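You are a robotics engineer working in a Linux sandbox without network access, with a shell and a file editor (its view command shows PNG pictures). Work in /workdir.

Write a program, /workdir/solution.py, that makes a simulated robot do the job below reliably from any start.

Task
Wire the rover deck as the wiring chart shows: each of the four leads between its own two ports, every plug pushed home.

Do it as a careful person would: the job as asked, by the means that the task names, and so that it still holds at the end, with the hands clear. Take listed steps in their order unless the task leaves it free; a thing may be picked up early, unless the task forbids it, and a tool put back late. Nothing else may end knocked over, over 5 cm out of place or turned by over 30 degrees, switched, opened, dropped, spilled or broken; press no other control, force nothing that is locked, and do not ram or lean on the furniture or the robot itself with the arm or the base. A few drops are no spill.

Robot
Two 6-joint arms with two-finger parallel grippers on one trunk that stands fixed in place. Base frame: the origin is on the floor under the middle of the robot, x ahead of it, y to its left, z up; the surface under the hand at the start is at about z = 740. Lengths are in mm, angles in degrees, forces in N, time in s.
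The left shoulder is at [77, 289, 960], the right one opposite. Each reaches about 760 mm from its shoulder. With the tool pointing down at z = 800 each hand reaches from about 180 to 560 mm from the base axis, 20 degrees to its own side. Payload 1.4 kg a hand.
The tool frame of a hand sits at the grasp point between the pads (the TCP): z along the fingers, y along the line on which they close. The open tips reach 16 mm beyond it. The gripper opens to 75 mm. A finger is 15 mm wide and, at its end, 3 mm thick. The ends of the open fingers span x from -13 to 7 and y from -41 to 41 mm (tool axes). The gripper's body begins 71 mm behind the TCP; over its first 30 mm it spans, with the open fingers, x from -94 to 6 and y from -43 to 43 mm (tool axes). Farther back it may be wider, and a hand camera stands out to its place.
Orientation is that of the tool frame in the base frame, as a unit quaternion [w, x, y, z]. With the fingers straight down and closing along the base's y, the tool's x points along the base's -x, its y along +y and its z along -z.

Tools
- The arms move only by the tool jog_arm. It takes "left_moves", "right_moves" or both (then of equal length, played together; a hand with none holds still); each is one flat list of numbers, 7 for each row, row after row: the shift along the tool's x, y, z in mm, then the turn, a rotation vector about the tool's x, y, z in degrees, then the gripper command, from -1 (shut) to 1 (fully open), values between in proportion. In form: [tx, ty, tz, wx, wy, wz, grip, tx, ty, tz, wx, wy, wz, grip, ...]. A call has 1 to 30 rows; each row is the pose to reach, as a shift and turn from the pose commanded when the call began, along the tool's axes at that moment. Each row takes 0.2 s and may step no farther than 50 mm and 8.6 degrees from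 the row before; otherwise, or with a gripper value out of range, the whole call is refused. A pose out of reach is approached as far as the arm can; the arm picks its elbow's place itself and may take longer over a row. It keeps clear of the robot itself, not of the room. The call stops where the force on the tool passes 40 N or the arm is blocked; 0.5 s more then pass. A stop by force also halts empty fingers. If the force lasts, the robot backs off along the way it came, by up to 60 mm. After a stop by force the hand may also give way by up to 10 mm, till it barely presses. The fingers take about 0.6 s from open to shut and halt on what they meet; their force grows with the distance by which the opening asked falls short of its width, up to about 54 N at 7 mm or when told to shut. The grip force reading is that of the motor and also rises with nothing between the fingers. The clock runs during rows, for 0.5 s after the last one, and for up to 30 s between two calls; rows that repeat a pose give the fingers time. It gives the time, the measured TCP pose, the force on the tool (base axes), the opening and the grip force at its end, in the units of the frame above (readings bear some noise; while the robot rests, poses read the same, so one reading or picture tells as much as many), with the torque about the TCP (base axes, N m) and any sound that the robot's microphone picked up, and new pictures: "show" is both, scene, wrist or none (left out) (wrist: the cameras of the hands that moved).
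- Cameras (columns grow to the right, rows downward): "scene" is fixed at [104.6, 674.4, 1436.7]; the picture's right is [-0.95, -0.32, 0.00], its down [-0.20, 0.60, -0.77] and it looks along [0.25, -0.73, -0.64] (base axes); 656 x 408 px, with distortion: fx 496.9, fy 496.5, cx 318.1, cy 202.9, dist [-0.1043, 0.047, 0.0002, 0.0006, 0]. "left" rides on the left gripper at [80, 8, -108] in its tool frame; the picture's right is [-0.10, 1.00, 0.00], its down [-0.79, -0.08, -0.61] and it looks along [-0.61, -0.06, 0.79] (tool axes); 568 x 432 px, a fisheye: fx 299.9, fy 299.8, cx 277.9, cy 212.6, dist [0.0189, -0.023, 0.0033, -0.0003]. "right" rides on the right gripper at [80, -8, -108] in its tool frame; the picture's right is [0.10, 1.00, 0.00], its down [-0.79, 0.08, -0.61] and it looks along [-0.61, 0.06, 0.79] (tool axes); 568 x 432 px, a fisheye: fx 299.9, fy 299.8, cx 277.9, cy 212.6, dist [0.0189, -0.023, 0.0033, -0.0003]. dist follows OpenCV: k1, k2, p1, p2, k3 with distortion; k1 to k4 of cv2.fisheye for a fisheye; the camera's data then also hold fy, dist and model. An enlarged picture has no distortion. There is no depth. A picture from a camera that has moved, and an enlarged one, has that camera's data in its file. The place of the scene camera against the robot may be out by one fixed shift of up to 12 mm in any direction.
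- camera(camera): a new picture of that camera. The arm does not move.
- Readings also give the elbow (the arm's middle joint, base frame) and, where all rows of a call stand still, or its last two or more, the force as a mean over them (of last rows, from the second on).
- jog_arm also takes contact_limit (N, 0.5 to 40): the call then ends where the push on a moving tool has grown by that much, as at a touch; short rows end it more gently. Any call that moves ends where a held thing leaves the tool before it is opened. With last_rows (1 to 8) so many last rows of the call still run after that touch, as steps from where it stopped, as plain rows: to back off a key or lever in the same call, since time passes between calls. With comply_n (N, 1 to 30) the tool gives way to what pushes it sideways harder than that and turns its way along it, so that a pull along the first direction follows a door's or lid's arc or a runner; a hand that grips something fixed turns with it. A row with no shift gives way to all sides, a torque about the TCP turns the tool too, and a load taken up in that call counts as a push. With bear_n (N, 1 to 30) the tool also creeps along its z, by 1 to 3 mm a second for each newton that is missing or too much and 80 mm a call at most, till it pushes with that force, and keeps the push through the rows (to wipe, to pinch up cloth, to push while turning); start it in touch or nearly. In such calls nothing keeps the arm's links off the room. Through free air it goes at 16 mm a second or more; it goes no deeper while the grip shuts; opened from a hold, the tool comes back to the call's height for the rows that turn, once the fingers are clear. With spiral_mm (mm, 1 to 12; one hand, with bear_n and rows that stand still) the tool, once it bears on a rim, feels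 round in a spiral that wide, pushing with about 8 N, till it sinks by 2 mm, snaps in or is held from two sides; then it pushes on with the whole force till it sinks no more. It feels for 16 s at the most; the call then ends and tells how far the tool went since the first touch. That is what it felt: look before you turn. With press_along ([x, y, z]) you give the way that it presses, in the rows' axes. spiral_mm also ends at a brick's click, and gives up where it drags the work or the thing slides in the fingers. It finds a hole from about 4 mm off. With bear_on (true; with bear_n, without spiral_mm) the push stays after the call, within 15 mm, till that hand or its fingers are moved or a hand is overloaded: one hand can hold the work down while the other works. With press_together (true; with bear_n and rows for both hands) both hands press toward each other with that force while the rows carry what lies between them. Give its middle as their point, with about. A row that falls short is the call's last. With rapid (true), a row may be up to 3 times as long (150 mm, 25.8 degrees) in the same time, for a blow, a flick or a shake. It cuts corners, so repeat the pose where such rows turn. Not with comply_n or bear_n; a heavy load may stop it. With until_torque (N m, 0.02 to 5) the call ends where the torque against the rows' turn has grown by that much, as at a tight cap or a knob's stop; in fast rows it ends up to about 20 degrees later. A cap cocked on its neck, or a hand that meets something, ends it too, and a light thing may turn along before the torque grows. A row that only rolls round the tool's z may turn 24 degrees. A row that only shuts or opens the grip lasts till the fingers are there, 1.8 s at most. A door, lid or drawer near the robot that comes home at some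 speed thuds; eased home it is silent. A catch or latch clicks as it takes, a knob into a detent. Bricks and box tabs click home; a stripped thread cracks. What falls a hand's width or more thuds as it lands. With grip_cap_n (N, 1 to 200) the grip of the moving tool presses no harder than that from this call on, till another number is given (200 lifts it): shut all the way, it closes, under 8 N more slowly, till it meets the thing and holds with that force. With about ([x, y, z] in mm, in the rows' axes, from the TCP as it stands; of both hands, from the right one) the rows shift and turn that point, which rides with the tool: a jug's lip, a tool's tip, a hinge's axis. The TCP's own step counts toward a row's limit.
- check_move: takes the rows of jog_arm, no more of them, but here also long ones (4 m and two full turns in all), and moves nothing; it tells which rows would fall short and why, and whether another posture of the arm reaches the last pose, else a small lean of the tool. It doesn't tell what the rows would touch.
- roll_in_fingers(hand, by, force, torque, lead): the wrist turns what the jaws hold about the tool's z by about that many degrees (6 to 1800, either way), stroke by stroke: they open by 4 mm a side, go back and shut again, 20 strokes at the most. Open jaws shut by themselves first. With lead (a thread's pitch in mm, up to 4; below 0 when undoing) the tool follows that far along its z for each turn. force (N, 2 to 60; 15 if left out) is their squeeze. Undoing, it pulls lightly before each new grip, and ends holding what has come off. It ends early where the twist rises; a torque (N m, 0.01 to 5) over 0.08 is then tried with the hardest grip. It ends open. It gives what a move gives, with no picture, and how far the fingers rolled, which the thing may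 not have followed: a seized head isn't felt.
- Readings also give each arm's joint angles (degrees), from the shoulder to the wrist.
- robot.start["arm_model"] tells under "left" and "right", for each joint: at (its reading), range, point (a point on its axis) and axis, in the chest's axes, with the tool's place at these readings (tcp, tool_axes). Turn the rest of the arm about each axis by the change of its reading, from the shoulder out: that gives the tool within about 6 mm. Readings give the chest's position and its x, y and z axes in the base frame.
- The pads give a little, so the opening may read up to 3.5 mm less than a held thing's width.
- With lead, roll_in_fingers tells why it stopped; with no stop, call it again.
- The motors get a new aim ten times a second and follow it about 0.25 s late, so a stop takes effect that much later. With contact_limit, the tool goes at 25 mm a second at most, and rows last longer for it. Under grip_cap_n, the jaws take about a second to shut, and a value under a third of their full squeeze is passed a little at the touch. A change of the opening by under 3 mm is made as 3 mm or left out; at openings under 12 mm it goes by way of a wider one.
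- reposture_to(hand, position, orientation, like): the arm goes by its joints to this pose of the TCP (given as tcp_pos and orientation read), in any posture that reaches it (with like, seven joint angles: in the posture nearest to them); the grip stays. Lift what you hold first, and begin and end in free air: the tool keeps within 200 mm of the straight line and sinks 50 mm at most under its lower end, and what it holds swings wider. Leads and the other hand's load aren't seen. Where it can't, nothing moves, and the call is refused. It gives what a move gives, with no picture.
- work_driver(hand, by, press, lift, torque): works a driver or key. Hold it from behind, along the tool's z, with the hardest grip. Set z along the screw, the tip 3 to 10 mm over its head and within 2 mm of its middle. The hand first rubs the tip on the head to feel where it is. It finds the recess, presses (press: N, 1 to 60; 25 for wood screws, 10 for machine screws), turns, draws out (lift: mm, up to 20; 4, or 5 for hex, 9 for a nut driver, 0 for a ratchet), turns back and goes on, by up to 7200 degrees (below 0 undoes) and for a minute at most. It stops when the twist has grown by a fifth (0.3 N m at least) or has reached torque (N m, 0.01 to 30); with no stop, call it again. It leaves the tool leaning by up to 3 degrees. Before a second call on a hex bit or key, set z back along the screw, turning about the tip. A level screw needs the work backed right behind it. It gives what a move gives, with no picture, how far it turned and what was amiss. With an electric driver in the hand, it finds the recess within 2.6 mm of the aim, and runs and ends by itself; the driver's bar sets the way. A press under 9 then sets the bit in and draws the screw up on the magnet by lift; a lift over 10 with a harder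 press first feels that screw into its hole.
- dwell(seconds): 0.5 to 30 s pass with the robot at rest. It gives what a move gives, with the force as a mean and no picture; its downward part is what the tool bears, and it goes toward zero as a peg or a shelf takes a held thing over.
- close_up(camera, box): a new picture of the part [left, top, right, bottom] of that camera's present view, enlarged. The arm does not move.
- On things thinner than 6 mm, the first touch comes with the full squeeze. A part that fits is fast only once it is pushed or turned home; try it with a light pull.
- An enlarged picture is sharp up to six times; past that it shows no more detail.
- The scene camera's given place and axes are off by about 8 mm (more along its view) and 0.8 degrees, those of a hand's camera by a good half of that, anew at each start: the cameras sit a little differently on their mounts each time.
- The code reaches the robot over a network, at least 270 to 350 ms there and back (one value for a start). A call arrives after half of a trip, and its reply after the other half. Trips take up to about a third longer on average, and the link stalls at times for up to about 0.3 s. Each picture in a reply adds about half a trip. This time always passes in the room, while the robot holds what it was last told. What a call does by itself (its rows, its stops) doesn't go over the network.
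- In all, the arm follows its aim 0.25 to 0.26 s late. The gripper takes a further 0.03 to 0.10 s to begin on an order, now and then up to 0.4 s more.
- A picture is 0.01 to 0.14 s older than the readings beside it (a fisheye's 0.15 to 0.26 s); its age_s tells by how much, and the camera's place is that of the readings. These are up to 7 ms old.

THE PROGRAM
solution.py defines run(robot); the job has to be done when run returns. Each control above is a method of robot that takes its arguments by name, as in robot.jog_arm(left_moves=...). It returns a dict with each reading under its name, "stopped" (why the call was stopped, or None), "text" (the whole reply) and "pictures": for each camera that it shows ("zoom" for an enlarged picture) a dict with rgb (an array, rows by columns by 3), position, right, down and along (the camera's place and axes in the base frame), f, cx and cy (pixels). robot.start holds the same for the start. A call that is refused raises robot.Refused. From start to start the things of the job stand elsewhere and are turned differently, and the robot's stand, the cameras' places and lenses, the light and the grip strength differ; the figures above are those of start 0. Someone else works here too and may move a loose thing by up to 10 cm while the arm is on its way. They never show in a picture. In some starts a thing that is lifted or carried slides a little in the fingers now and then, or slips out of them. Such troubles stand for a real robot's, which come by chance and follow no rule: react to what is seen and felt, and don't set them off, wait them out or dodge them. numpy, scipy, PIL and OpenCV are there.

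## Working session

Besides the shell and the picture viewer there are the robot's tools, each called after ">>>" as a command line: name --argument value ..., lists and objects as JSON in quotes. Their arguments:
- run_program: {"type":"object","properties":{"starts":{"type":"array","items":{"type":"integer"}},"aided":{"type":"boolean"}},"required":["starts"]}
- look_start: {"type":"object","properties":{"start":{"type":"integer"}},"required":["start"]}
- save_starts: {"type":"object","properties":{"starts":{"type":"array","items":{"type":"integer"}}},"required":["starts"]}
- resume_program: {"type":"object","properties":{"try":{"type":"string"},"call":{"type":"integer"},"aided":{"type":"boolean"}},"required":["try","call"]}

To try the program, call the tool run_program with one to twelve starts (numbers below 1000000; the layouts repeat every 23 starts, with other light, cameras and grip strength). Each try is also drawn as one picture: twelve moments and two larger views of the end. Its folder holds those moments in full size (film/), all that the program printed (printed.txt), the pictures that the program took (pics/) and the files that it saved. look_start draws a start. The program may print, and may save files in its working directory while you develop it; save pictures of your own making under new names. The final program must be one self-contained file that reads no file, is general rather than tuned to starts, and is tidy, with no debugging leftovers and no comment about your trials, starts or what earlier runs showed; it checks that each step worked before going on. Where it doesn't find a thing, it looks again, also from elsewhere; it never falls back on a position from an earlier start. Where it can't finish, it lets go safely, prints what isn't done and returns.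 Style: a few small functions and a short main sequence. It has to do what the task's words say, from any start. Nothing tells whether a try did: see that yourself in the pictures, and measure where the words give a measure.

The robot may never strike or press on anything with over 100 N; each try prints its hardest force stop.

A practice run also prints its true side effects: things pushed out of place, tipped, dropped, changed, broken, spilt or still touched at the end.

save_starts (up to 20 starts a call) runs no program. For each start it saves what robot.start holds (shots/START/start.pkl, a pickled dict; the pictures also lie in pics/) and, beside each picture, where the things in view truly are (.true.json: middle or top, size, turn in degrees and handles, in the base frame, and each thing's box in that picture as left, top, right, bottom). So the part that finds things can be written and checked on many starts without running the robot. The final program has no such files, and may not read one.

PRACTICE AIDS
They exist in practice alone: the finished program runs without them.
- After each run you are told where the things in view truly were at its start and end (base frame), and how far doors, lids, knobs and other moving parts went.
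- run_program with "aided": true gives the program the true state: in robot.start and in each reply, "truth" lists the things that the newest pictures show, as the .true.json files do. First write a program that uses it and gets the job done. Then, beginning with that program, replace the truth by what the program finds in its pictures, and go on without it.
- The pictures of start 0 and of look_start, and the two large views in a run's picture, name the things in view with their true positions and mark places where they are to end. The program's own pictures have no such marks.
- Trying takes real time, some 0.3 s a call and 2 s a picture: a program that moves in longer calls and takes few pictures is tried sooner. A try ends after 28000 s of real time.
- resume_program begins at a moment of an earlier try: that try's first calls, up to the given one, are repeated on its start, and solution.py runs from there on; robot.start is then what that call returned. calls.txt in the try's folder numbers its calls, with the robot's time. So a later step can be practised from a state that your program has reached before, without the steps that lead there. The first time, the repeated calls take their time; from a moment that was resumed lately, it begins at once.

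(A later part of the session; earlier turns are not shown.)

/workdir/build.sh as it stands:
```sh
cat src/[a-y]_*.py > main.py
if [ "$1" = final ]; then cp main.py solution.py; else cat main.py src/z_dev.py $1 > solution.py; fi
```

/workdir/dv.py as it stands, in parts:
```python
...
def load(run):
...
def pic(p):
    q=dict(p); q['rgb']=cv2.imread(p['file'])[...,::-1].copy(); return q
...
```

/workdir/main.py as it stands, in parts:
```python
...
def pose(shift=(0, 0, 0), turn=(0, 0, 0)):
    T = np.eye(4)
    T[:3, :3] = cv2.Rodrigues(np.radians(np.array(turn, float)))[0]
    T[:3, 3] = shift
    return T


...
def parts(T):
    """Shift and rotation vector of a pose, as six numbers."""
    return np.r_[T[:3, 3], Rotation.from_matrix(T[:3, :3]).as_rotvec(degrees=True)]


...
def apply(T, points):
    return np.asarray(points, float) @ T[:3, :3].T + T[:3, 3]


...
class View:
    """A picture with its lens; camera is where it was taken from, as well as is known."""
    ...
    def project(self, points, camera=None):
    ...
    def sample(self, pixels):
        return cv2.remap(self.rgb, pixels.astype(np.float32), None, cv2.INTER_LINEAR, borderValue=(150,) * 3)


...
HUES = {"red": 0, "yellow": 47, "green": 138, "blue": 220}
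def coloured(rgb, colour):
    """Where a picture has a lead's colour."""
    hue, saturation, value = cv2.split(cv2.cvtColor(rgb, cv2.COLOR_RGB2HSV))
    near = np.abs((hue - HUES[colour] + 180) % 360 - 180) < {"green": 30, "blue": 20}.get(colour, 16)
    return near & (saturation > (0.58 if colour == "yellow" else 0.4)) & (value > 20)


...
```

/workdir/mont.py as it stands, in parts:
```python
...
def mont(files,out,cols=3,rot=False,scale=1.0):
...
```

```bash
cd /workdir; cat dv.py mont.py e2.py; ls runs/007_start0 runs/007_start0/pics; cat runs/007_start0/log.txt | head -60; nproc; free -g
```

```text
import sys, glob, json, pickle, re
import numpy as np, cv2
np.set_printoptions(precision=2, suppress=True, linewidth=220)
from mont import mont
def load(run):
    d=sorted(glob.glob(f'/workdir/runs/{run}*'))[0] if '/' not in run else run
    st,rec=pickle.load(open(d+'/rec.pkl','rb'))
    files={}
    for f in sorted(glob.glob(d+'/pics/*.png'),key=lambda f:int(f.split('/')[-1].split('_')[0])):
        n,c=f.split('/')[-1][:-4].split('_'); 
        if int(n)>0: files.setdefault(c,[]).append(f)
    for name,kw,r,t in rec:
        for c,p in r['pictures'].items(): p['file']=files[c].pop(0)
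    return st,rec
def pic(p):
    q=dict(p); q['rgb']=cv2.imread(p['file'])[...,::-1].copy(); return q
class Replay:
    class Refused(Exception): pass
    def __init__(s,run): s.start,s.rec=load(run); s.n=0
    def __getattr__(s,name):
        def call(**kw):
            n,k,r,t=s.rec[s.n]; s.n+=1
            assert n==name,(n,name,s.n)
            r=dict(r); r['pictures']={c:pic(p) for c,p in r['pictures'].items()}; return r
        return call
import cv2, numpy as np, sys
def mont(files,out,cols=3,rot=False,scale=1.0):
    ims=[cv2.imread(f) if isinstance(f,str) else f for f in files]
    if rot: ims=[i[::-1,::-1] for i in ims]
    if scale!=1: ims=[cv2.resize(i,None,fx=scale,fy=scale,interpolation=cv2.INTER_AREA if scale<1 else cv2.INTER_CUBIC) for i in ims]
    h=max(i.shape[0] for i in ims); w=max(i.shape[1] for i in ims)
    rows=(len(ims)+cols-1)//cols
    M=np.zeros((rows*h,cols*w,3),np.uint8)
    for k,i in enumerate(ims):
        y,x=k//cols*h,k%cols*w
        M[y:y+i.shape[0],x:x+i.shape[1]]=i
        if isinstance(files[k],str): cv2.putText(M,files[k].split('/')[-1][:-4],(x+4,y+14),0,0.45,(255,0,255),1)
    cv2.imwrite(out,M)
if __name__=='__main__':
    a=sys.argv
    mont(a[5:],a[1],int(a[2]),a[3]=='r',float(a[4]))
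@harness
def run(robot):
    L,R=Arm(robot,'left'),Arm(robot,'right')
    park(L); park(R)
    for A in (L,R):
        get_bearings(A); log(A.side,A.errors,parts(A.eye))
        for q,s in A.sightings: log('  ',gap(A.place(q),s))
    state=[]
    for A,plugs in ((L,[(296,44,-95),(436,90,-71)]),(R,[(403,4,88),(311,-135,64)])):
        for x,y,h in plugs:
            P=apply(pose(A.errors[:3])@A.base@pose((0,0,0),(0,0,-A.errors[3]*A.outward)),(x-(pose()[0,0]-1),y,746)); P[2]=6
            P=apply(inv(pose((482.3,13.9,740),(0,0,1.7))),(x,y,746))
            for dh,t,back in ((0,0,60),(0,30,35),(-h*0.9,0,60),(-h*0.9,25,45),(-h*1.6,10,50)):
                H=hand_pose(P,h+dh,t)@pose((0,0,-back))
                H[2,3]=max(H[2,3],50 if P[0]<-100 else 70)
                if A.angles(H) is None: continue
                A.go(nudged(A.hand,np.array([0,0,30,0,0,0])),nudged(H,np.array([0,0,30,0,0,0])),H); v=A.zoom(P,55); state.append((x,y,h,P,v.camera,len(_REC)-1))
        park(A)
    _pk.dump(state,open('state.pkl','wb'))
    # friction controller test
    L.go(hand_pose((-60,60,70),0,33))
    rng=np.random.default_rng(0)
    for k in range(8):
        G=hand_pose(np.array([-60,60,70])+rng.normal(0,[6,3,3]),0,33); end=L.angles(G)
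        for i in range(6):
            L.glide([end+L.lead(end-L.q)]); log('settle',k,i,gap(L.hand,G),'dq',end-L.q,'lead',L.aim-L.q)
runs/007_start0:
calls.txt
film
film.png
log.txt
pics
printed.txt
rec.pkl
solution.py
state.pkl

runs/007_start0/pics:
000_left.json
000_left.png
000_right.json
000_right.png
000_scene.json
000_scene.png
005_zoom.json
005_zoom.png
008_zoom.json
008_zoom.png
010_left.json
010_left.png
013_zoom.json
013_zoom.png
015_zoom.json
015_zoom.png
018_zoom.json
018_zoom.png
021_zoom.json
021_zoom.png
024_zoom.json
024_zoom.png
028_zoom.json
028_zoom.png
031_zoom.json
031_zoom.png
033_right.json
033_right.png
035_zoom.json
035_zoom.png
038_zoom.json
038_zoom.png
041_zoom.json
041_zoom.png
044_zoom.json
044_zoom.png
047_zoom.json
047_zoom.png
052_zoom.json
052_zoom.png
054_zoom.json
054_zoom.png
058_zoom.json
058_zoom.png
061_zoom.json
061_zoom.png
064_zoom.json
064_zoom.png
068_zoom.json
068_zoom.png
071_zoom.json
071_zoom.png
073_zoom.json
073_zoom.png
076_zoom.json
076_zoom.png
079_zoom.json
079_zoom.png
083_zoom.json
083_zoom.png
085_zoom.json
085_zoom.png
089_zoom.json
089_zoom.png
091_zoom.json
091_zoom.png
094_zoom.json
094_zoom.png
098_zoom.json
098_zoom.png
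100_zoom.json
100_zoom.png
103_zoom.json
103_zoom.png
105_zoom.json
105_zoom.png
107_zoom.json
107_zoom.png
19 left [ 16.61 -33.52  -4.12  -1.98  -0.32   0.43   0.24  -0.16   1.87  -0.09  -0.63  -0.39   0.96   0.29  -0.56  -0.15  -0.23  -0.11] [  75.55    4.21 -120.49  -28.38  -31.38   91.79]
19    [0.31 1.22 0.29 0.18 0.25 0.14]
19    [-0.62 -1.01 -0.14 -0.08 -0.09 -0.45]
19    [ 0.29  0.73  0.09  0.03 -0.14 -0.13]
19    [ 0.03 -0.95 -0.26 -0.02 -0.35  0.47]
36 right [-21.1  -34.22  -7.51   3.41  -0.96  -0.76  -2.7    0.85   0.85  -0.2   -0.94  -0.58   0.77  -0.03  -0.44  -0.21   0.01   0.04] [  74.57   -9.01 -122.95  -30.51  -27.71   81.11]
36    [ 0.55  0.05 -0.39 -0.1  -0.28 -0.15]
36    [-0.72  0.88 -0.3   0.01 -0.06  0.22]
36    [ 0.13 -0.84  0.56 -0.02  0.12 -0.02]
36    [ 0.03 -0.09  0.1   0.11 -0.07 -0.07]
85 settle 0 0 [ 0.88 -0.93  1.5  -0.38 -0.22  0.16] dq [-0.03 -0.18 -0.01 -0.15 -0.09  0.2 ] lead [ 0.27  0.61 -0.62  0.45  0.51  0.82]
86 settle 0 1 [-1.77  1.26 -0.31  0.72  0.12 -0.36] dq [ 0.2  -0.04  0.05  0.42  0.36 -0.38] lead [-0.1  -0.64 -0.57 -0.18 -0.04  0.44]
87 settle 0 2 [ 1.26 -0.67  1.31 -0.13 -0.11  0.11] dq [-0.04  0.01 -0.32  0.17  0.    0.08] lead [ 0.26 -0.63  0.23  0.77  0.4  -0.34]
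88 settle 0 3 [-0.8  -2.57 -0.08 -0.19 -0.21 -0.5 ] dq [ 0.31 -0.06  0.22 -0.51 -0.1  -0.18] lead [ 0.01 -0.69 -0.33  0.25  0.3   0.24]
89 settle 0 4 [ 0.07  0.48  1.44  0.15  0.25 -0.04] dq [-0.08 -0.04 -0.43  0.72 -0.09 -0.1 ] lead [ 0.22 -0.73  0.12  0.12 -0.49 -0.52]
90 settle 0 5 [ 0.32 -2.14  1.8  -0.1  -0.22  0.  ] dq [ 0.25 -0.05 -0.33  0.21  0.17  0.21] lead [-0.05 -0.78 -0.88  0.81 -0.32 -0.31]
91 settle 1 0 [ 0.56 -0.64 -1.29  0.01 -0.22  0.03] dq [ 0.09  0.21  0.1  -0.46  0.19  0.05] lead [ 0.39  0.81 -0.78  0.34  0.59  0.47]
92 settle 1 1 [ 0.97 -0.21  1.54 -0.15 -0.35 -0.25] dq [-0.05 -0.29  0.2  -0.4  -0.04 -0.33] lead [ 0.35  0.52  0.75 -1.    0.55  0.14]
93 settle 1 2 [-1.18 -0.31  1.29  0.15 -0.01 -0.04] dq [ 0.2  -0.22 -0.02  0.36  0.18  0.09] lead [-0.1  -0.82  0.73 -0.64 -0.22 -0.33]
94 settle 1 3 [ 3.03 -2.36  2.89 -0.4  -0.56 -0.21] dq [-0.01 -0.1  -0.36 -0.32 -0.06 -0.23] lead [ 0.29 -0.92  0.37  0.28  0.34  0.19]
95 settle 1 4 [-0.35  1.84 -0.06  0.38  0.23  0.39] dq [-0.07  0.08 -0.24  0.67  0.28  0.23] lead [ 0.22 -0.84 -0.79  0.07 -0.12 -0.19]
96 settle 1 5 [-1.73 -0.73 -0.58  0.1   0.14 -0.29] dq [ 0.21 -0.02  0.14  0.04 -0.04 -0.08] lead [-0.09  0.58 -0.66  0.64  0.36  0.34]
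97 settle 2 0 [-1.51  0.67 -1.24  0.25  0.12  0.1 ] dq [0.13 0.03 0.21 0.06 0.22 0.16] lead [-0.17  0.63 -0.44 -0.54 -0.18 -0.26]
98 settle 2 1 [ 2.91  0.02  1.54 -0.23 -0.48  0.08] dq [-0.21 -0.08 -0.08 -0.42  0.04 -0.18] lead [0.09 0.55 0.47 0.18 0.44 0.24]
99 settle 2 2 [-1.77 -0.3  -0.56  0.03  0.34  0.04] dq [ 0.11  0.03 -0.03  0.38 -0.09  0.24] lead [-0.19 -0.57 -0.58 -0.22  0.35 -0.18]
100 settle 2 3 [ 0.38  2.07 -1.37  0.02 -0.02  0.04] dq [-0.26 -0.02  0.42 -0.47 -0.08 -0.22] lead [ 0.04 -0.6  -0.16  0.13 -0.48  0.2 ]
101 settle 2 4 [-1.41  0.76 -1.74  0.21  0.11  0.21] dq [ 0.11  0.09  0.25 -0.03  0.24  0.25] lead [-0.19 -0.51  0.8  -0.63 -0.24 -0.17]
102 settle 2 5 [ 1.9   0.14  1.96 -0.12 -0.01  0.11] dq [-0.21 -0.02 -0.49  0.4  -0.12 -0.05] lead [ 0.09  0.58  0.31 -0.23  0.28  0.37]
103 settle 3 0 [ 2.75 -2.28  5.79 -0.76 -0.9   0.16] dq [ 0.02 -0.76  0.   -0.38  0.08  0.17] lead [ 0.32 -1.36  0.55  0.22  0.48  0.59]
104 settle 3 1 [-0.22 -0.36 -1.31  0.14  0.15 -0.04] dq [ 0.06  0.29 -0.17  0.09  0.02  0.02] lead [ 0.38 -1.07  0.38 -0.51  0.5   0.61]
105 settle 3 2 [ 0.99 -0.43 -0.35 -0.08  0.02 -0.11] dq [-0.09  0.18 -0.18 -0.1  -0.15 -0.16] lead [ 0.29  0.78 -0.73  0.5   0.34  0.45]
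106 settle 3 3 [-1.66 -0.32 -1.    0.19  0.03  0.21] dq [0.28 0.07 0.12 0.11 0.33 0.41] lead [-0.02  0.85 -0.61 -0.49 -0.07 -0.01]
107 settle 3 4 [ 1.56 -0.24  1.12 -0.18 -0.2   0.22] dq [-0.1  -0.02 -0.18 -0.03  0.05  0.12] lead [0.2  0.82 0.37 0.57 0.45 0.54]
108 settle 3 5 [ 0.27 -2.46  1.51 -0.26 -0.2  -0.28] dq [ 0.19 -0.1  -0.16 -0.09 -0.11 -0.05] lead [-0.11  0.73 -0.71  0.49  0.34  0.49]
109 settle 4 0 [ 1.04 -3.33  3.99 -0.4  -0.32 -0.21] dq [ 0.21 -0.31 -0.48  0.28 -0.09  0.06] lead [ 0.51 -0.91  0.07 -0.32  0.31  0.54]
110 settle 4 1 [ 3.22  1.34  1.15 -0.04 -0.44  0.14] dq [-0.34 -0.06 -0.04 -0.37  0.14 -0.31] lead [ 0.18 -0.96 -0.59  0.23 -0.26  0.23]
111 settle 4 2 [-0.81 -0.67 -0.99 -0.11  0.17  0.01] dq [ 0.06  0.12  0.03 -0.03 -0.14  0.16] lead [-0.24 -0.85 -0.56 -0.63  0.26 -0.26]
112 settle 4 3 [-0.01  1.6  -0.38  0.18  0.16  0.21] dq [-0.14  0.04 -0.03  0.26  0.06  0.05] lead [ 0.16  0.64 -0.6  -0.37 -0.34  0.47]
113 settle 4 4 [-0.79 -1.08 -0.51 -0.16  0.07 -0.25] dq [ 0.1   0.    0.13 -0.21 -0.21 -0.07] lead [-0.2   0.64 -0.47  0.39  0.19  0.4 ]
114 settle 4 5 [ 0.31  1.22 -0.39 -0.13  0.06  0.48] dq [-0.19 -0.02  0.11 -0.01  0.01  0.34] lead [ 0.11  0.62  0.66 -0.61 -0.39 -0.08]
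115 settle 5 0 [-0.32  0.62 -0.3  -0.14  0.15  0.12] dq [-0.12 -0.06  0.13 -0.   -0.19  0.09] lead [-0.42  0.56 -0.42  0.6  -0.59 -0.33]
116 settle 5 1 [ 0.   -0.7  -0.21  0.1  -0.21 -0.3 ] dq [ 0.15  0.01  0.12 -0.32  0.12 -0.24] lead [-0.28 -0.59  0.67  0.28 -0.47  0.18]
117 settle 5 2 [ 0.28  0.71 -0.4  -0.17  0.15  0.23] dq [-0.19  0.03  0.02  0.01 -0.19  0.14] lead [ 0.11 -0.56  0.69 -0.59  0.21 -0.28]
118 settle 5 3 [-1.05 -0.38  0.31  0.18  0.04 -0.15] dq [ 0.18 -0.06 -0.02  0.21  0.11 -0.03] lead [-0.12 -0.62  0.67 -0.37 -0.29  0.39]
119 settle 5 4 [ 1.74 -0.11  0.66 -0.22 -0.09 -0.03] dq [-0.21  0.03 -0.16 -0.14 -0.2  -0.17] lead [ 0.09 -0.6   0.51  0.46  0.2   0.22]
120 settle 5 5 [-2.91  1.57 -2.12  0.37  0.25  0.02] dq [ 0.16 -0.06  0.54 -0.01  0.19  0.11] lead [-0.14 -0.66 -0.01 -0.61 -0.21 -0.31]
121 settle 6 0 [-1.12  0.9  -1.63  0.34  0.49 -0.22] dq [-0.05  0.26 -0.17  0.43 -0.16 -0.24] lead [-0.35  0.86 -0.72 -0.18 -0.56 -0.66]
122 settle 6 1 [ 0.16 -0.11  0.98 -0.14 -0.22 -0.25] dq [-0.02 -0.28  0.29 -0.36 -0.1  -0.27] lead [-0.36  0.58 -0.44  0.24 -0.65 -0.92]
123 settle 6 2 [-0.93  0.67 -0.26  0.04 -0.13  0.4 ] dq [ 0.1  -0.16  0.34 -0.12  0.32  0.42] lead [-0.26 -0.76  0.89 -0.72 -0.33 -0.5 ]
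124 settle 6 3 [ 1.24  1.55  1.49  0.1  -0.12  0.18] dq [-0.21 -0.17 -0.1   0.2   0.12 -0.1 ] lead [ 0.09 -0.93  0.8  -0.53  0.52  0.32]
125 settle 6 4 [-0.81 -1.17 -0.47 -0.06  0.13 -0.1 ] dq [ 0.14  0.1  -0.08  0.08 -0.09  0.1 ] lead [-0.16 -0.83 -0.63  0.68  0.43 -0.32]
126 settle 6 5 [ 1.52  0.99  0.2  -0.09 -0.11  0.  ] dq [-0.26 -0.02  0.04 -0.25 -0.12 -0.24] lead [ 0.04  0.58 -0.59  0.43 -0.52  0.18]
127 settle 7 0 [-0.49 -1.19 -1.07 -0.06 -0.01 -0.11] dq [ 0.15  0.14  0.07 -0.24 -0.01  0.06] lead [-0.15  0.74 -0.52  0.36 -0.53 -0.36]
128 settle 7 1 [ 0.63  2.06  0.72  0.2  -0.13  0.21] dq [-0.16 -0.18  0.12  0.06  0.23 -0.07] lead [ 0.14  0.57  0.67 -0.54 -0.3   0.35]
129 settle 7 2 [ 1.3  -3.71  1.75 -0.53 -0.33 -0.12] dq [ 0.2   0.02 -0.33 -0.22 -0.16  0.17] lead [-0.1  -0.58  0.34  0.38  0.24 -0.25]
130 settle 7 3 [ 0.49  1.14  0.52  0.15  0.02 -0.04] dq [-0.13 -0.06 -0.06  0.16  0.02 -0.21] lead [ 0.17 -0.64 -0.61 -0.44 -0.38  0.21]
131 settle 7 4 [ 0.17 -1.61  0.79 -0.14 -0.23 -0.25] dq [ 0.16 -0.08  0.02 -0.24 -0.02 -0.1 ] lead [-0.14 -0.72 -0.59  0.36 -0.39 -0.52]
132 settle 7 5 [-0.04  1.33 -0.36  0.09  0.12  0.18] dq [-0.13  0.    0.03  0.14  0.02  0.05] lead [ 0.17 -0.72 -0.56 -0.46 -0.38 -0.47]
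132 real time 195.73929595947266 cpu 4.208292351 {'close_up': (34, 40), 'camera': (2, 2), 'jog_arm': (96, 150)}
2
               total        used        free      shared  buff/cache   available
Mem:               3           0           3           0           0           3
Swap:              0           0           0
```

View /workdir/start0/pics/000_scene.png

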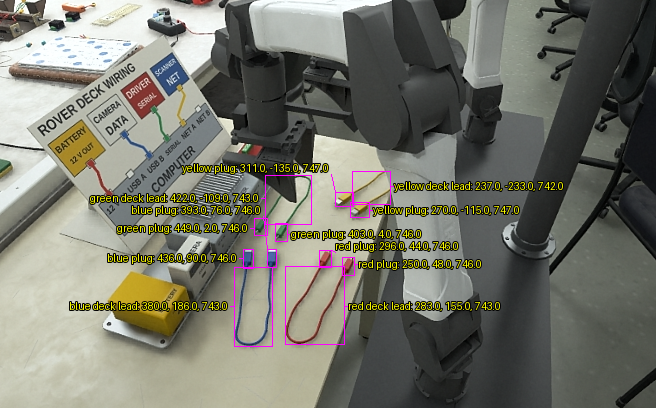

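```bash
cd /workdir; python3 mont.py v/m.png 5 r 0.5 $(ls runs/007_start0/pics/*zoom.png | tail -20); cat shots/0/pics/*scene*.true.json 2>/dev/null | head -c 3000; ls shots/0 shots/0/pics
```

```text
{"time_s": 0.0, "things": [{"name": "red deck lead", "centre": [283.0, 155.0, 743.0], "corners": [[252.0, 69.0, 746.0], [298.0, 65.0, 746.0], [304.0, 225.0, 742.0], [270.0, 226.0, 742.0]], "top_z": 746.0, "box": [285, 266, 344, 344]}, {"name": "red plug", "centre": [250.0, 48.0, 746.0], "size": [13.0, 13.0, 46.0], "yaw": 175.0, "tilt": 90, "foot_top_z": [740.0, 753.0], "box": [342, 257, 354, 275]}, {"name": "red plug", "centre": [296.0, 44.0, 746.0], "size": [13.0, 13.0, 46.0], "yaw": 175.0, "tilt": 90, "foot_top_z": [740.0, 753.0], "box": [319, 250, 331, 267]}, {"name": "blue deck lead", "centre": [380.0, 186.0, 743.0], "corners": [[343.0, 250.0, 742.0], [386.0, 96.0, 746.0], [430.0, 110.0, 746.0], [377.0, 260.0, 742.0]], "top_z": 746.0, "box": [234, 267, 272, 346]}, {"name": "blue plug", "centre": [393.0, 76.0, 746.0], "size": [17.0, 12.0, 46.0], "yaw": -161.0, "tilt": 90, "foot_top_z": [740.0, 752.0], "box": [267, 249, 276, 267]}, {"name": "blue plug", "centre": [436.0, 90.0, 746.0], "size": [17.0, 12.0, 46.0], "yaw": -161.0, "tilt": 90, "foot_top_z": [740.0, 752.0], "box": [243, 249, 253, 268]}, {"name": "green deck lead", "centre": [422.0, -109.0, 743.0], "corners": [[404.0, -179.0, 742.0], [436.0, -185.0, 742.0], [448.0, -21.0, 746.0], [402.0, -20.0, 746.0]], "top_z": 746.0, "box": [265, 175, 311, 224]}, {"name": "green plug", "centre": [403.0, 4.0, 746.0], "size": [12.0, 12.0, 51.0], "yaw": -2.0, "tilt": 90, "foot_top_z": [740.0, 752.0], "box": [275, 223, 287, 241]}, {"name": "green plug", "centre": [449.0, 2.0, 746.0], "size": [12.0, 12.0, 51.0], "yaw": -2.0, "tilt":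 90, "foot_top_z": [740.0, 752.0], "box": [254, 218, 267, 235]}, {"name": "yellow deck lead", "centre": [237.0, -233.0, 742.0], "corners": [[185.0, -296.0, 740.0], [218.0, -311.0, 742.0], [301.0, -156.0, 747.0], [259.0, -135.0, 747.0]], "top_z": 747.0, "box": [352, 171, 390, 204]}, {"name": "yellow plug", "centre": [270.0, -115.0, 747.0], "size": [16.0, 14.0, 50.0], "yaw": -26.0, "tilt": 90, "foot_top_z": [740.0, 754.0], "box": [350, 202, 369, 217]}, {"name": "yellow plug", "centre": [311.0, -135.0, 747.0], "size": [16.0, 14.0, 50.0], "yaw": -26.0, "tilt": 90, "foot_top_z": [740.0, 754.0], "box": [335, 192, 353, 206]}]}shots/0:
pics
start.pkl

shots/0/pics:
000_left.json
000_left.png
000_left.true.json
000_right.json
000_right.png
000_right.true.json
000_scene.json
000_scene.png
000_scene.true.json
```

View /workdir/v/m.png

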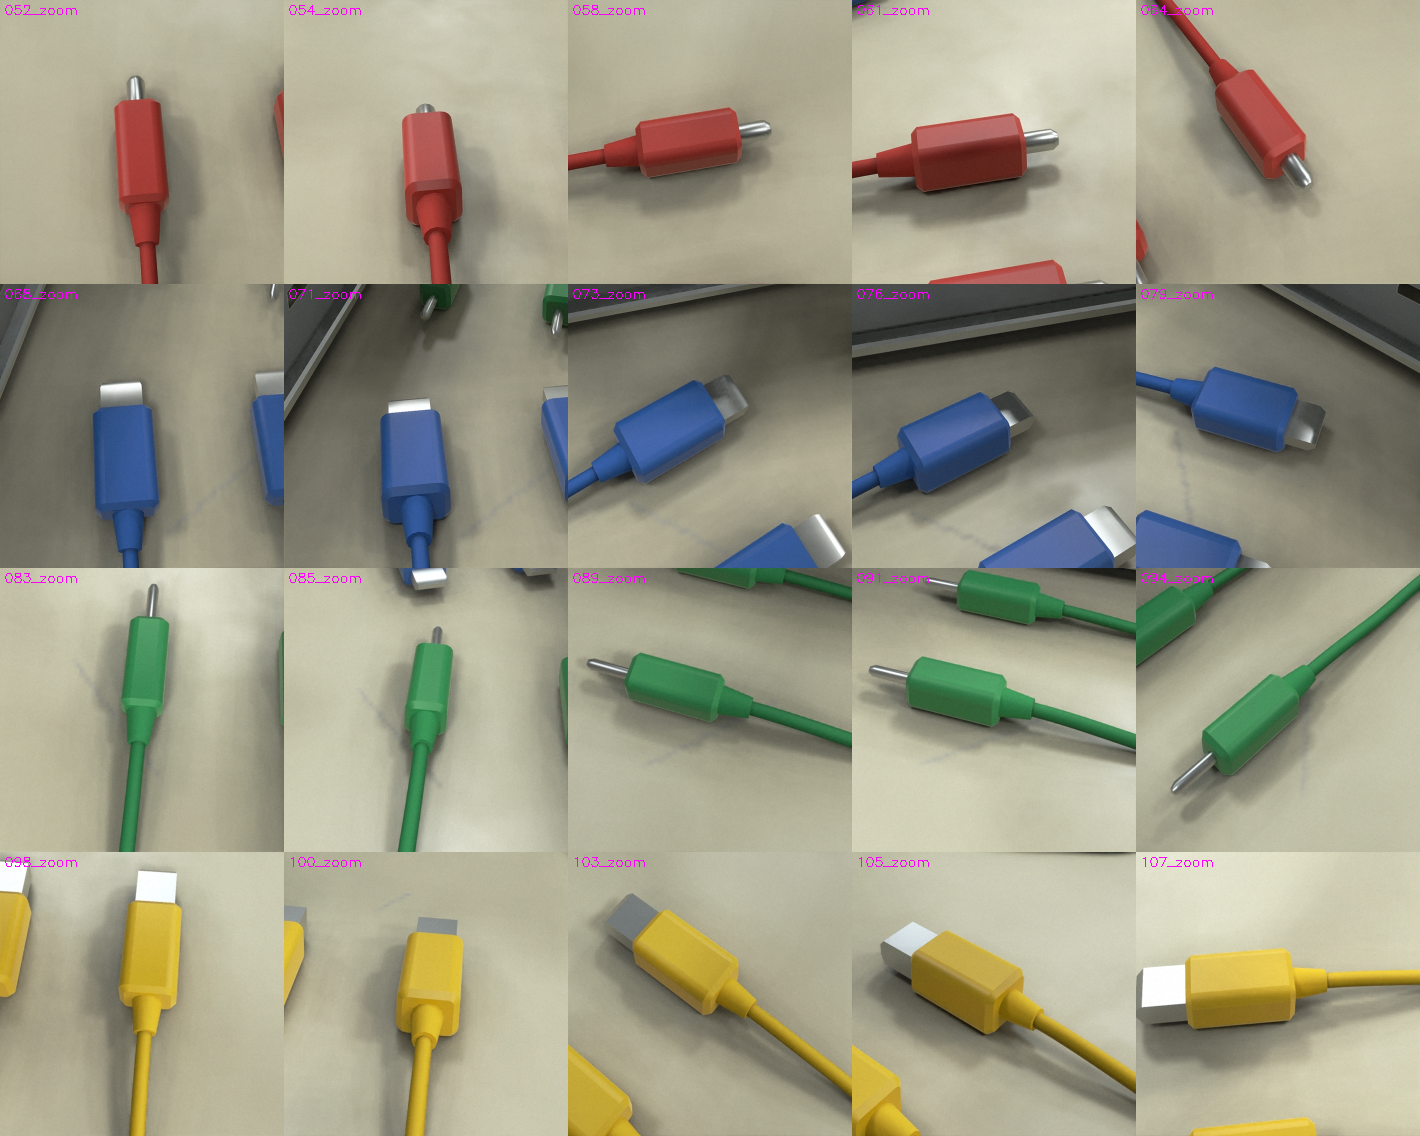

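```bash
cd /workdir; python3 - <<'E'
import cv2
from mont import mont
p='runs/007_start0/pics/%03d_zoom.png'
a=[cv2.imread(p%n)[::-1,::-1][y:y+300,x:x+420] for n,x,y in ((61,30,170),(76,0,170),(91,20,120),(107,0,130),(54,80,190),(71,60,220))]
mont(a,'v/m.png',2,False,1.8)
E
```

```text
(no output)
```

View /workdir/v/m.png

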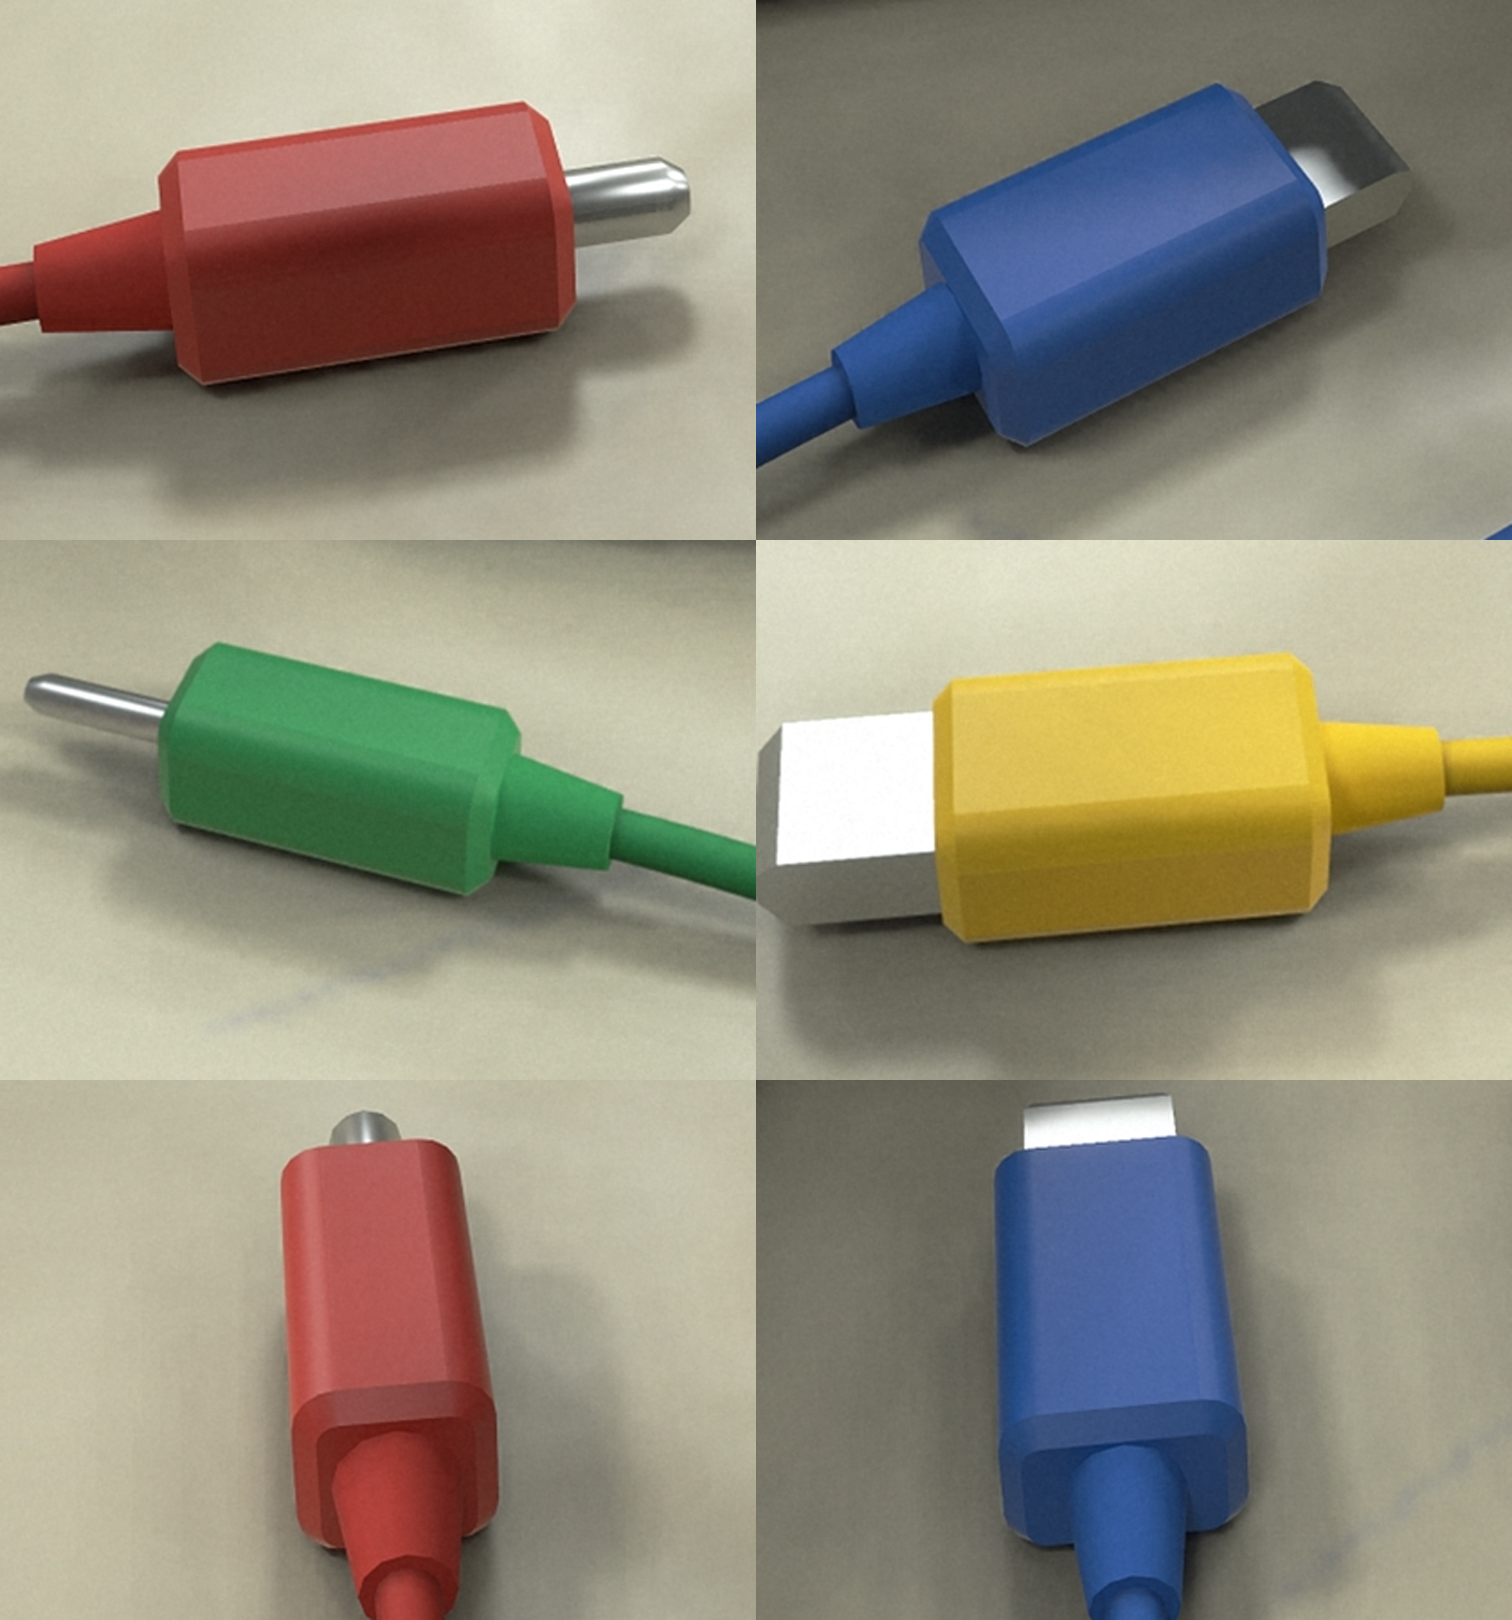

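```bash
cd /workdir; cat > src/e_plug.py <<'E'
# ---------------------------------------------------------------- seeing the plugs

# colour: (width and height of the body, length of the nose)
PLUGS = {"red": (13, 13, 10), "blue": (17, 12, 10), "green": (12, 12, 15), "yellow": (16, 14, 14)}
BODY = 26


def plug_shape(colour, body=BODY, radius=3, bevel=1.3, wide=4.3, narrow=3, relief=10, grow=0):
    """Corners of a plug's body and of its strain relief."""
    half = np.array(PLUGS[colour][:2]) / 2 + grow
    turns = np.radians([quarter + step for quarter in range(0, 360, 90) for step in (0.01, 30, 60, 89.99)])
    ring = np.c_[np.cos(turns), np.sin(turns)]

    def section(x, outline):
        return np.c_[np.full(len(outline), x), outline]

    box = [section(x, np.sign(ring) * (half - radius) + ring * (radius - inset))
           for x, inset in ((0, bevel), (-bevel, 0), (bevel - body, 0), (-body, bevel))]
    return np.vstack(box), np.vstack([section(-body, ring * wide), section(-body - relief, ring * narrow)])


def outline(view, plug, shape):
    """Points of a plug, in its frame, that make its outline in a view, with their outward normals."""
    pixels = [view.project(apply(plug, part)).astype(np.float32) for part in shape]
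    hulls = [cv2.convexHull(part, returnPoints=False).ravel() for part in pixels]
    points, normals = [], []
    for part, flat, hull, other in zip(shape, pixels, hulls, (pixels[1][hulls[1]], pixels[0][hulls[0]])):
        spacing = cv2.arcLength(pixels[0][hulls[0]], True) / 130
        for a, b in zip(hull, np.roll(hull, -1)):
            edge = flat[b] - flat[a]
            count = int(norm(edge) / spacing + 0.5)
            for share in (np.arange(count) + 0.5) / max(count, 1):
                point = part[a] + share * (part[b] - part[a])
                free = cv2.pointPolygonTest(other, tuple(map(float, flat[a] + share * edge)), True) < -spacing / 2
                if free and (point[0] > part[-1, 0] or part is shape[0] or abs(point[1]) > 2.7):
                    points.append(point)
                    normals.append(np.array([edge[1], -edge[0]]) / norm(edge))
    return np.array(points), np.array(normals)


def colour_edges(view, colour, pixels, normals, reach):
    """How far along each normal the colour ends, or nan."""
    steps = np.arange(-reach - 5, reach + 5.1, 0.5)
    along = normals[:, ::-1] * [1, -1]
    lines = pixels[:, None] + steps[:, None] * normals[:, None]
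    rgb = np.mean([view.sample(lines + side * along[:, None]) for side in (-1.5, -0.5, 0.5, 1.5)], axis=0)
    inside = cv2.blur(coloured(rgb, colour).astype(np.float32), (6, 1))
    ends = np.pad(inside[:, :-6] - inside[:, 6:], ((0, 0), (3, 3)))
    tint = cv2.cvtColor(np.float32([[[HUES[colour], 1, 1]]]), cv2.COLOR_HSV2RGB).ravel()
    fall = -np.gradient(cv2.GaussianBlur(rgb @ (tint - tint.mean()), (9, 1), 1.6), axis=1)
    offsets = np.full(len(pixels), np.nan)
    for i, end in enumerate((ends - 0.2 * np.abs(steps) / reach).argmax(1)):
        if ends[i, end] > 0.7 and 6 < end < len(steps) - 7:
            weights = np.maximum(fall[i, end - 6:end + 7] - 0.4 * fall[i, end - 6:end + 7].max(), 1e-9)
            offsets[i] = weights @ steps[end - 6:end + 7] / weights.sum()
    return offsets


def fit_plug(view, colour, guess, slack, reaches=(4, 2, 1, 0.5), shape=None):
    """A plug's pose by its outline, within about slack of the guess, and the share of it that fits."""
    shape = shape or plug_shape(colour)
    centre = pose((-BODY / 2, 0, 0))
    per_mm = view.f[0] / norm(apply(guess, (-BODY / 2, 0, 0)) - view.camera[:3, 3])

    def moved(x):
        return guess @ centre @ pose(x[:3], x[3:]) @ inv(centre)

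    def misses(x):
        off = ((view.project(apply(moved(x), points)) - edges) * normals).sum(1)
        return np.r_[np.nan_to_num(off) / (0.15 * reach * per_mm), x / slack]

    x = np.zeros(6)
    for reach in reaches:
        points, normals = outline(view, moved(x), shape)
        pixels = view.project(apply(moved(x), points))
        edges = pixels + colour_edges(view, colour, pixels, normals, round(reach * per_mm) + 1)[:, None] * normals
        x = least_squares(misses, x, loss="soft_l1" if reach > 1 else "cauchy", x_scale=[1, 1, 1, 5, 5, 5], max_nfev=12).x
    off = np.abs(((view.project(apply(moved(x), points)) - edges) * normals).sum(1))
    fit_plug.last = points, normals, edges
    return moved(x), np.mean(off < 0.25 * per_mm)


E
sh build.sh e2.py; cat > t3.py <<'E'
from dv import *
from main import *
import time
st,rec=load('007')
S=pickle.load(open('runs/007_start0/state.pkl','rb'))
cols=['red']*5+['blue']*5+['green']*5+['yellow']*5
def draw(v,plug,shape,last):
    im=np.clip(v.rgb,0,255).astype(np.uint8)[...,::-1].copy()
    p,n=outline(v,plug,shape)
    for a in v.project(apply(plug,p)): cv2.circle(im,tuple(np.int32(a*8)),8,(255,255,255),-1,cv2.LINE_AA,3)
    for a in last[2]:
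        if np.isfinite(a).all(): cv2.circle(im,tuple(np.int32(a*8)),8,(255,0,255),-1,cv2.LINE_AA,3)
    return im
ims=[];F=[]
for (x,y,h,P,cam,i),c in zip(S,cols):
    v=View(pic(rec[i][2]['pictures']['zoom'])); v.camera=cam
    w,hh,n=PLUGS[c]
    G=pose((P[0],P[1],hh/2),(0,0,h-1.7))@pose(((36+n)/2-n,0,0))
    t=time.time()
    T,q=fit_plug(v,c,G,np.array([8,8,8,.5,.5,10]),(8,4,2,1,.5))
    print(c,parts(T),'%.2f'%q,'%.2f'%(time.time()-t)); ims.append(draw(v,T,plug_shape(c),fit_plug.last)); F.append((v,c,T,fit_plug.last))
mont(ims,'v/m.png',5,True,0.55)
# shape fit
names=['body','radius','bevel','wide','narrow','relief','grow']
for col in PLUGS:
    s=np.array([26,3,1.3,4.3,3,10,0.])
    FF=[f for f in F if f[1]==col]; Ts=[f[2] for f in FF]
    for it in range(4):
        sh=plug_shape(col,*s); D=[]
        for k,(v,c,T,_) in enumerate(FF):
            Ts[k],q=fit_plug(v,c,Ts[k],np.array([8,8,8,.5,.5,10]),(1,.5),sh); p,n,e=fit_plug.last; ok=np.isfinite(e).all(1); D.append((v,e[ok],v.f[0]/norm(Ts[k][:3,3]-v.camera[:3,3])))
        def res(x):
            sh=plug_shape(col,*x[:7]); out=[]
            for k,(v,e,pm) in enumerate(D):
                d=x[7+6*k:13+6*k]; T=Ts[k]@pose(d[:3],d[3:])
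                ds=[]
                for part in sh:
                    px=v.project(apply(T,part)); hu=px[cv2.convexHull(px.astype(np.float32),returnPoints=False).ravel()]
                    ed=np.roll(hu,-1,0)-hu; nn=np.c_[ed[:,1],-ed[:,0]]/norm(ed,axis=1)[:,None]
                    ds.append(((e[:,None]-hu)*nn).sum(2).max(1))
                out+=[np.minimum(*ds)/pm/0.05,d/[8,8,8,.5,.5,10]]
            return np.concatenate(out)
        r=least_squares(res,np.r_[s,np.zeros(30)],loss='cauchy',diff_step=None,max_nfev=15); s=r.x[:7]
        Ts=[Ts[k]@pose(r.x[7+6*k:10+6*k],r.x[10+6*k:13+6*k]) for k in range(5)]
    print(col,dict(zip(names,s.round(2))),'med',np.median(np.abs(r.fun))*0.05)
    for T in Ts: print('   ',parts(T))
E
python3 t3.py
```

```text
red [-186.49   26.     -1.16    0.59   -2.63  -95.51] 0.78 0.04
red [-186.83   28.89    1.73   -5.34   -5.5   -94.94] 0.89 0.04
red [-187.71   28.42    3.62    3.72   -3.14  -95.23] 0.91 0.04
red [-186.99   28.7     1.53   -4.01    5.3   -94.12] 0.84 0.05
red [-187.68   28.84    3.62    2.6    -2.86  -95.02] 0.88 0.04
blue [-35.44  67.65   2.87  -0.55   0.21 -71.65] 0.34 0.04
blue [-24.17  60.27  -5.29  -2.34   1.71 -44.46] 0.11 0.04
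blue [-31.12  72.06 -12.89   0.05   0.07 -64.65] 0.13 0.05
blue [-47.11  94.11   9.03  -0.     0.01 -81.41] 0.14 0.04
blue [-38.9   79.59  -3.6    0.05  -0.16 -71.63] 0.82 0.04
green [-78.62  18.66  -3.63  -0.93  -0.35  88.52] 0.80 0.05
green [-77.82  19.23  -1.45   4.56  -1.61  87.8 ] 0.89 0.05
green [-61.36  17.74 -35.97   0.13   0.16  86.62] 0.55 0.05
green [-81.01  14.36   4.52   7.87   6.84  88.06] 0.83 0.05
green [-60.37  -7.13 -36.83  -0.23  -0.16  87.77] 0.54 0.04
yellow [-163.42 -123.07   -3.01   -3.59    5.21   64.61] 0.82 0.04
yellow [-163.44 -123.98    0.33    2.9    -5.29   63.92] 0.92 0.05
yellow [-165.22 -124.81    6.64   -5.5    -3.84   64.41] 0.74 0.05
yellow [-166.18 -124.13    2.51    2.14   -3.58   67.9 ] 0.75 0.05
yellow [-162.63 -126.33   -0.95    3.81    0.03   65.  ] 0.73 0.05
red {'body': np.float64(27.66), 'radius': np.float64(2.72), 'bevel': np.float64(1.51), 'wide': np.float64(4.16), 'narrow': np.float64(2.97), 'relief': np.float64(8.85), 'grow': np.float64(-0.13)} med 0.011466095972240214
    [-186.4    27.31    1.8    -0.11   -0.75  -95.49]
    [-186.68   29.46    1.76   -0.41   -0.75  -94.93]
    [-187.01   28.06    1.85    0.56   -0.89  -95.53]
    [-187.91   28.8     2.34    0.61   -0.74  -94.97]
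    [-187.14   29.26    2.01   -0.44   -0.11  -95.25]
blue {'body': np.float64(24.88), 'radius': np.float64(1.64), 'bevel': np.float64(-0.36), 'wide': np.float64(4.36), 'narrow': np.float64(2.97), 'relief': np.float64(10.37), 'grow': np.float64(-0.65)} med 0.015766991283185906
    [-38.81  77.17   2.53   0.74  -0.01 -71.68]
    [-24.53  62.2   -4.99  -0.53   3.91 -43.32]
    [-29.93  73.21 -17.73   0.58   0.5  -66.02]
    [-40.76  95.88   4.24  -0.1   -0.17 -69.76]
    [-39.27  79.81  -3.16   1.58  -0.71 -71.43]
green {'body': np.float64(27.97), 'radius': np.float64(2.74), 'bevel': np.float64(1.45), 'wide': np.float64(4.23), 'narrow': np.float64(3.01), 'relief': np.float64(8.99), 'grow': np.float64(-0.08)} med 0.017188088682760883
    [-78.39  19.06   0.56   0.37   0.27  88.45]
    [-77.83  20.06  -2.11   2.05  -1.34  87.88]
    [-62.09  20.56 -34.36   0.23   0.    88.19]
    [-76.93  16.65   0.06   1.26   3.43  86.5 ]
    [-60.88  -4.68 -35.48  -1.2   -0.62  87.69]
yellow {'body': np.float64(27.91), 'radius': np.float64(2.91), 'bevel': np.float64(1.5), 'wide': np.float64(4.18), 'narrow': np.float64(2.97), 'relief': np.float64(9.0), 'grow': np.float64(-0.08)} med 0.014045063928690689
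    [-162.85 -122.16    0.34   -0.51   -0.04   64.47]
    [-163.21 -123.63   -0.31   -0.13   -0.41   63.98]
    [-162.31 -122.98    0.99    0.84    0.33   64.42]
    [-164.05 -123.65    0.86   -1.6     0.66   62.7 ]
    [-162.54 -124.14    0.34    0.78   -0.01   63.98]
```

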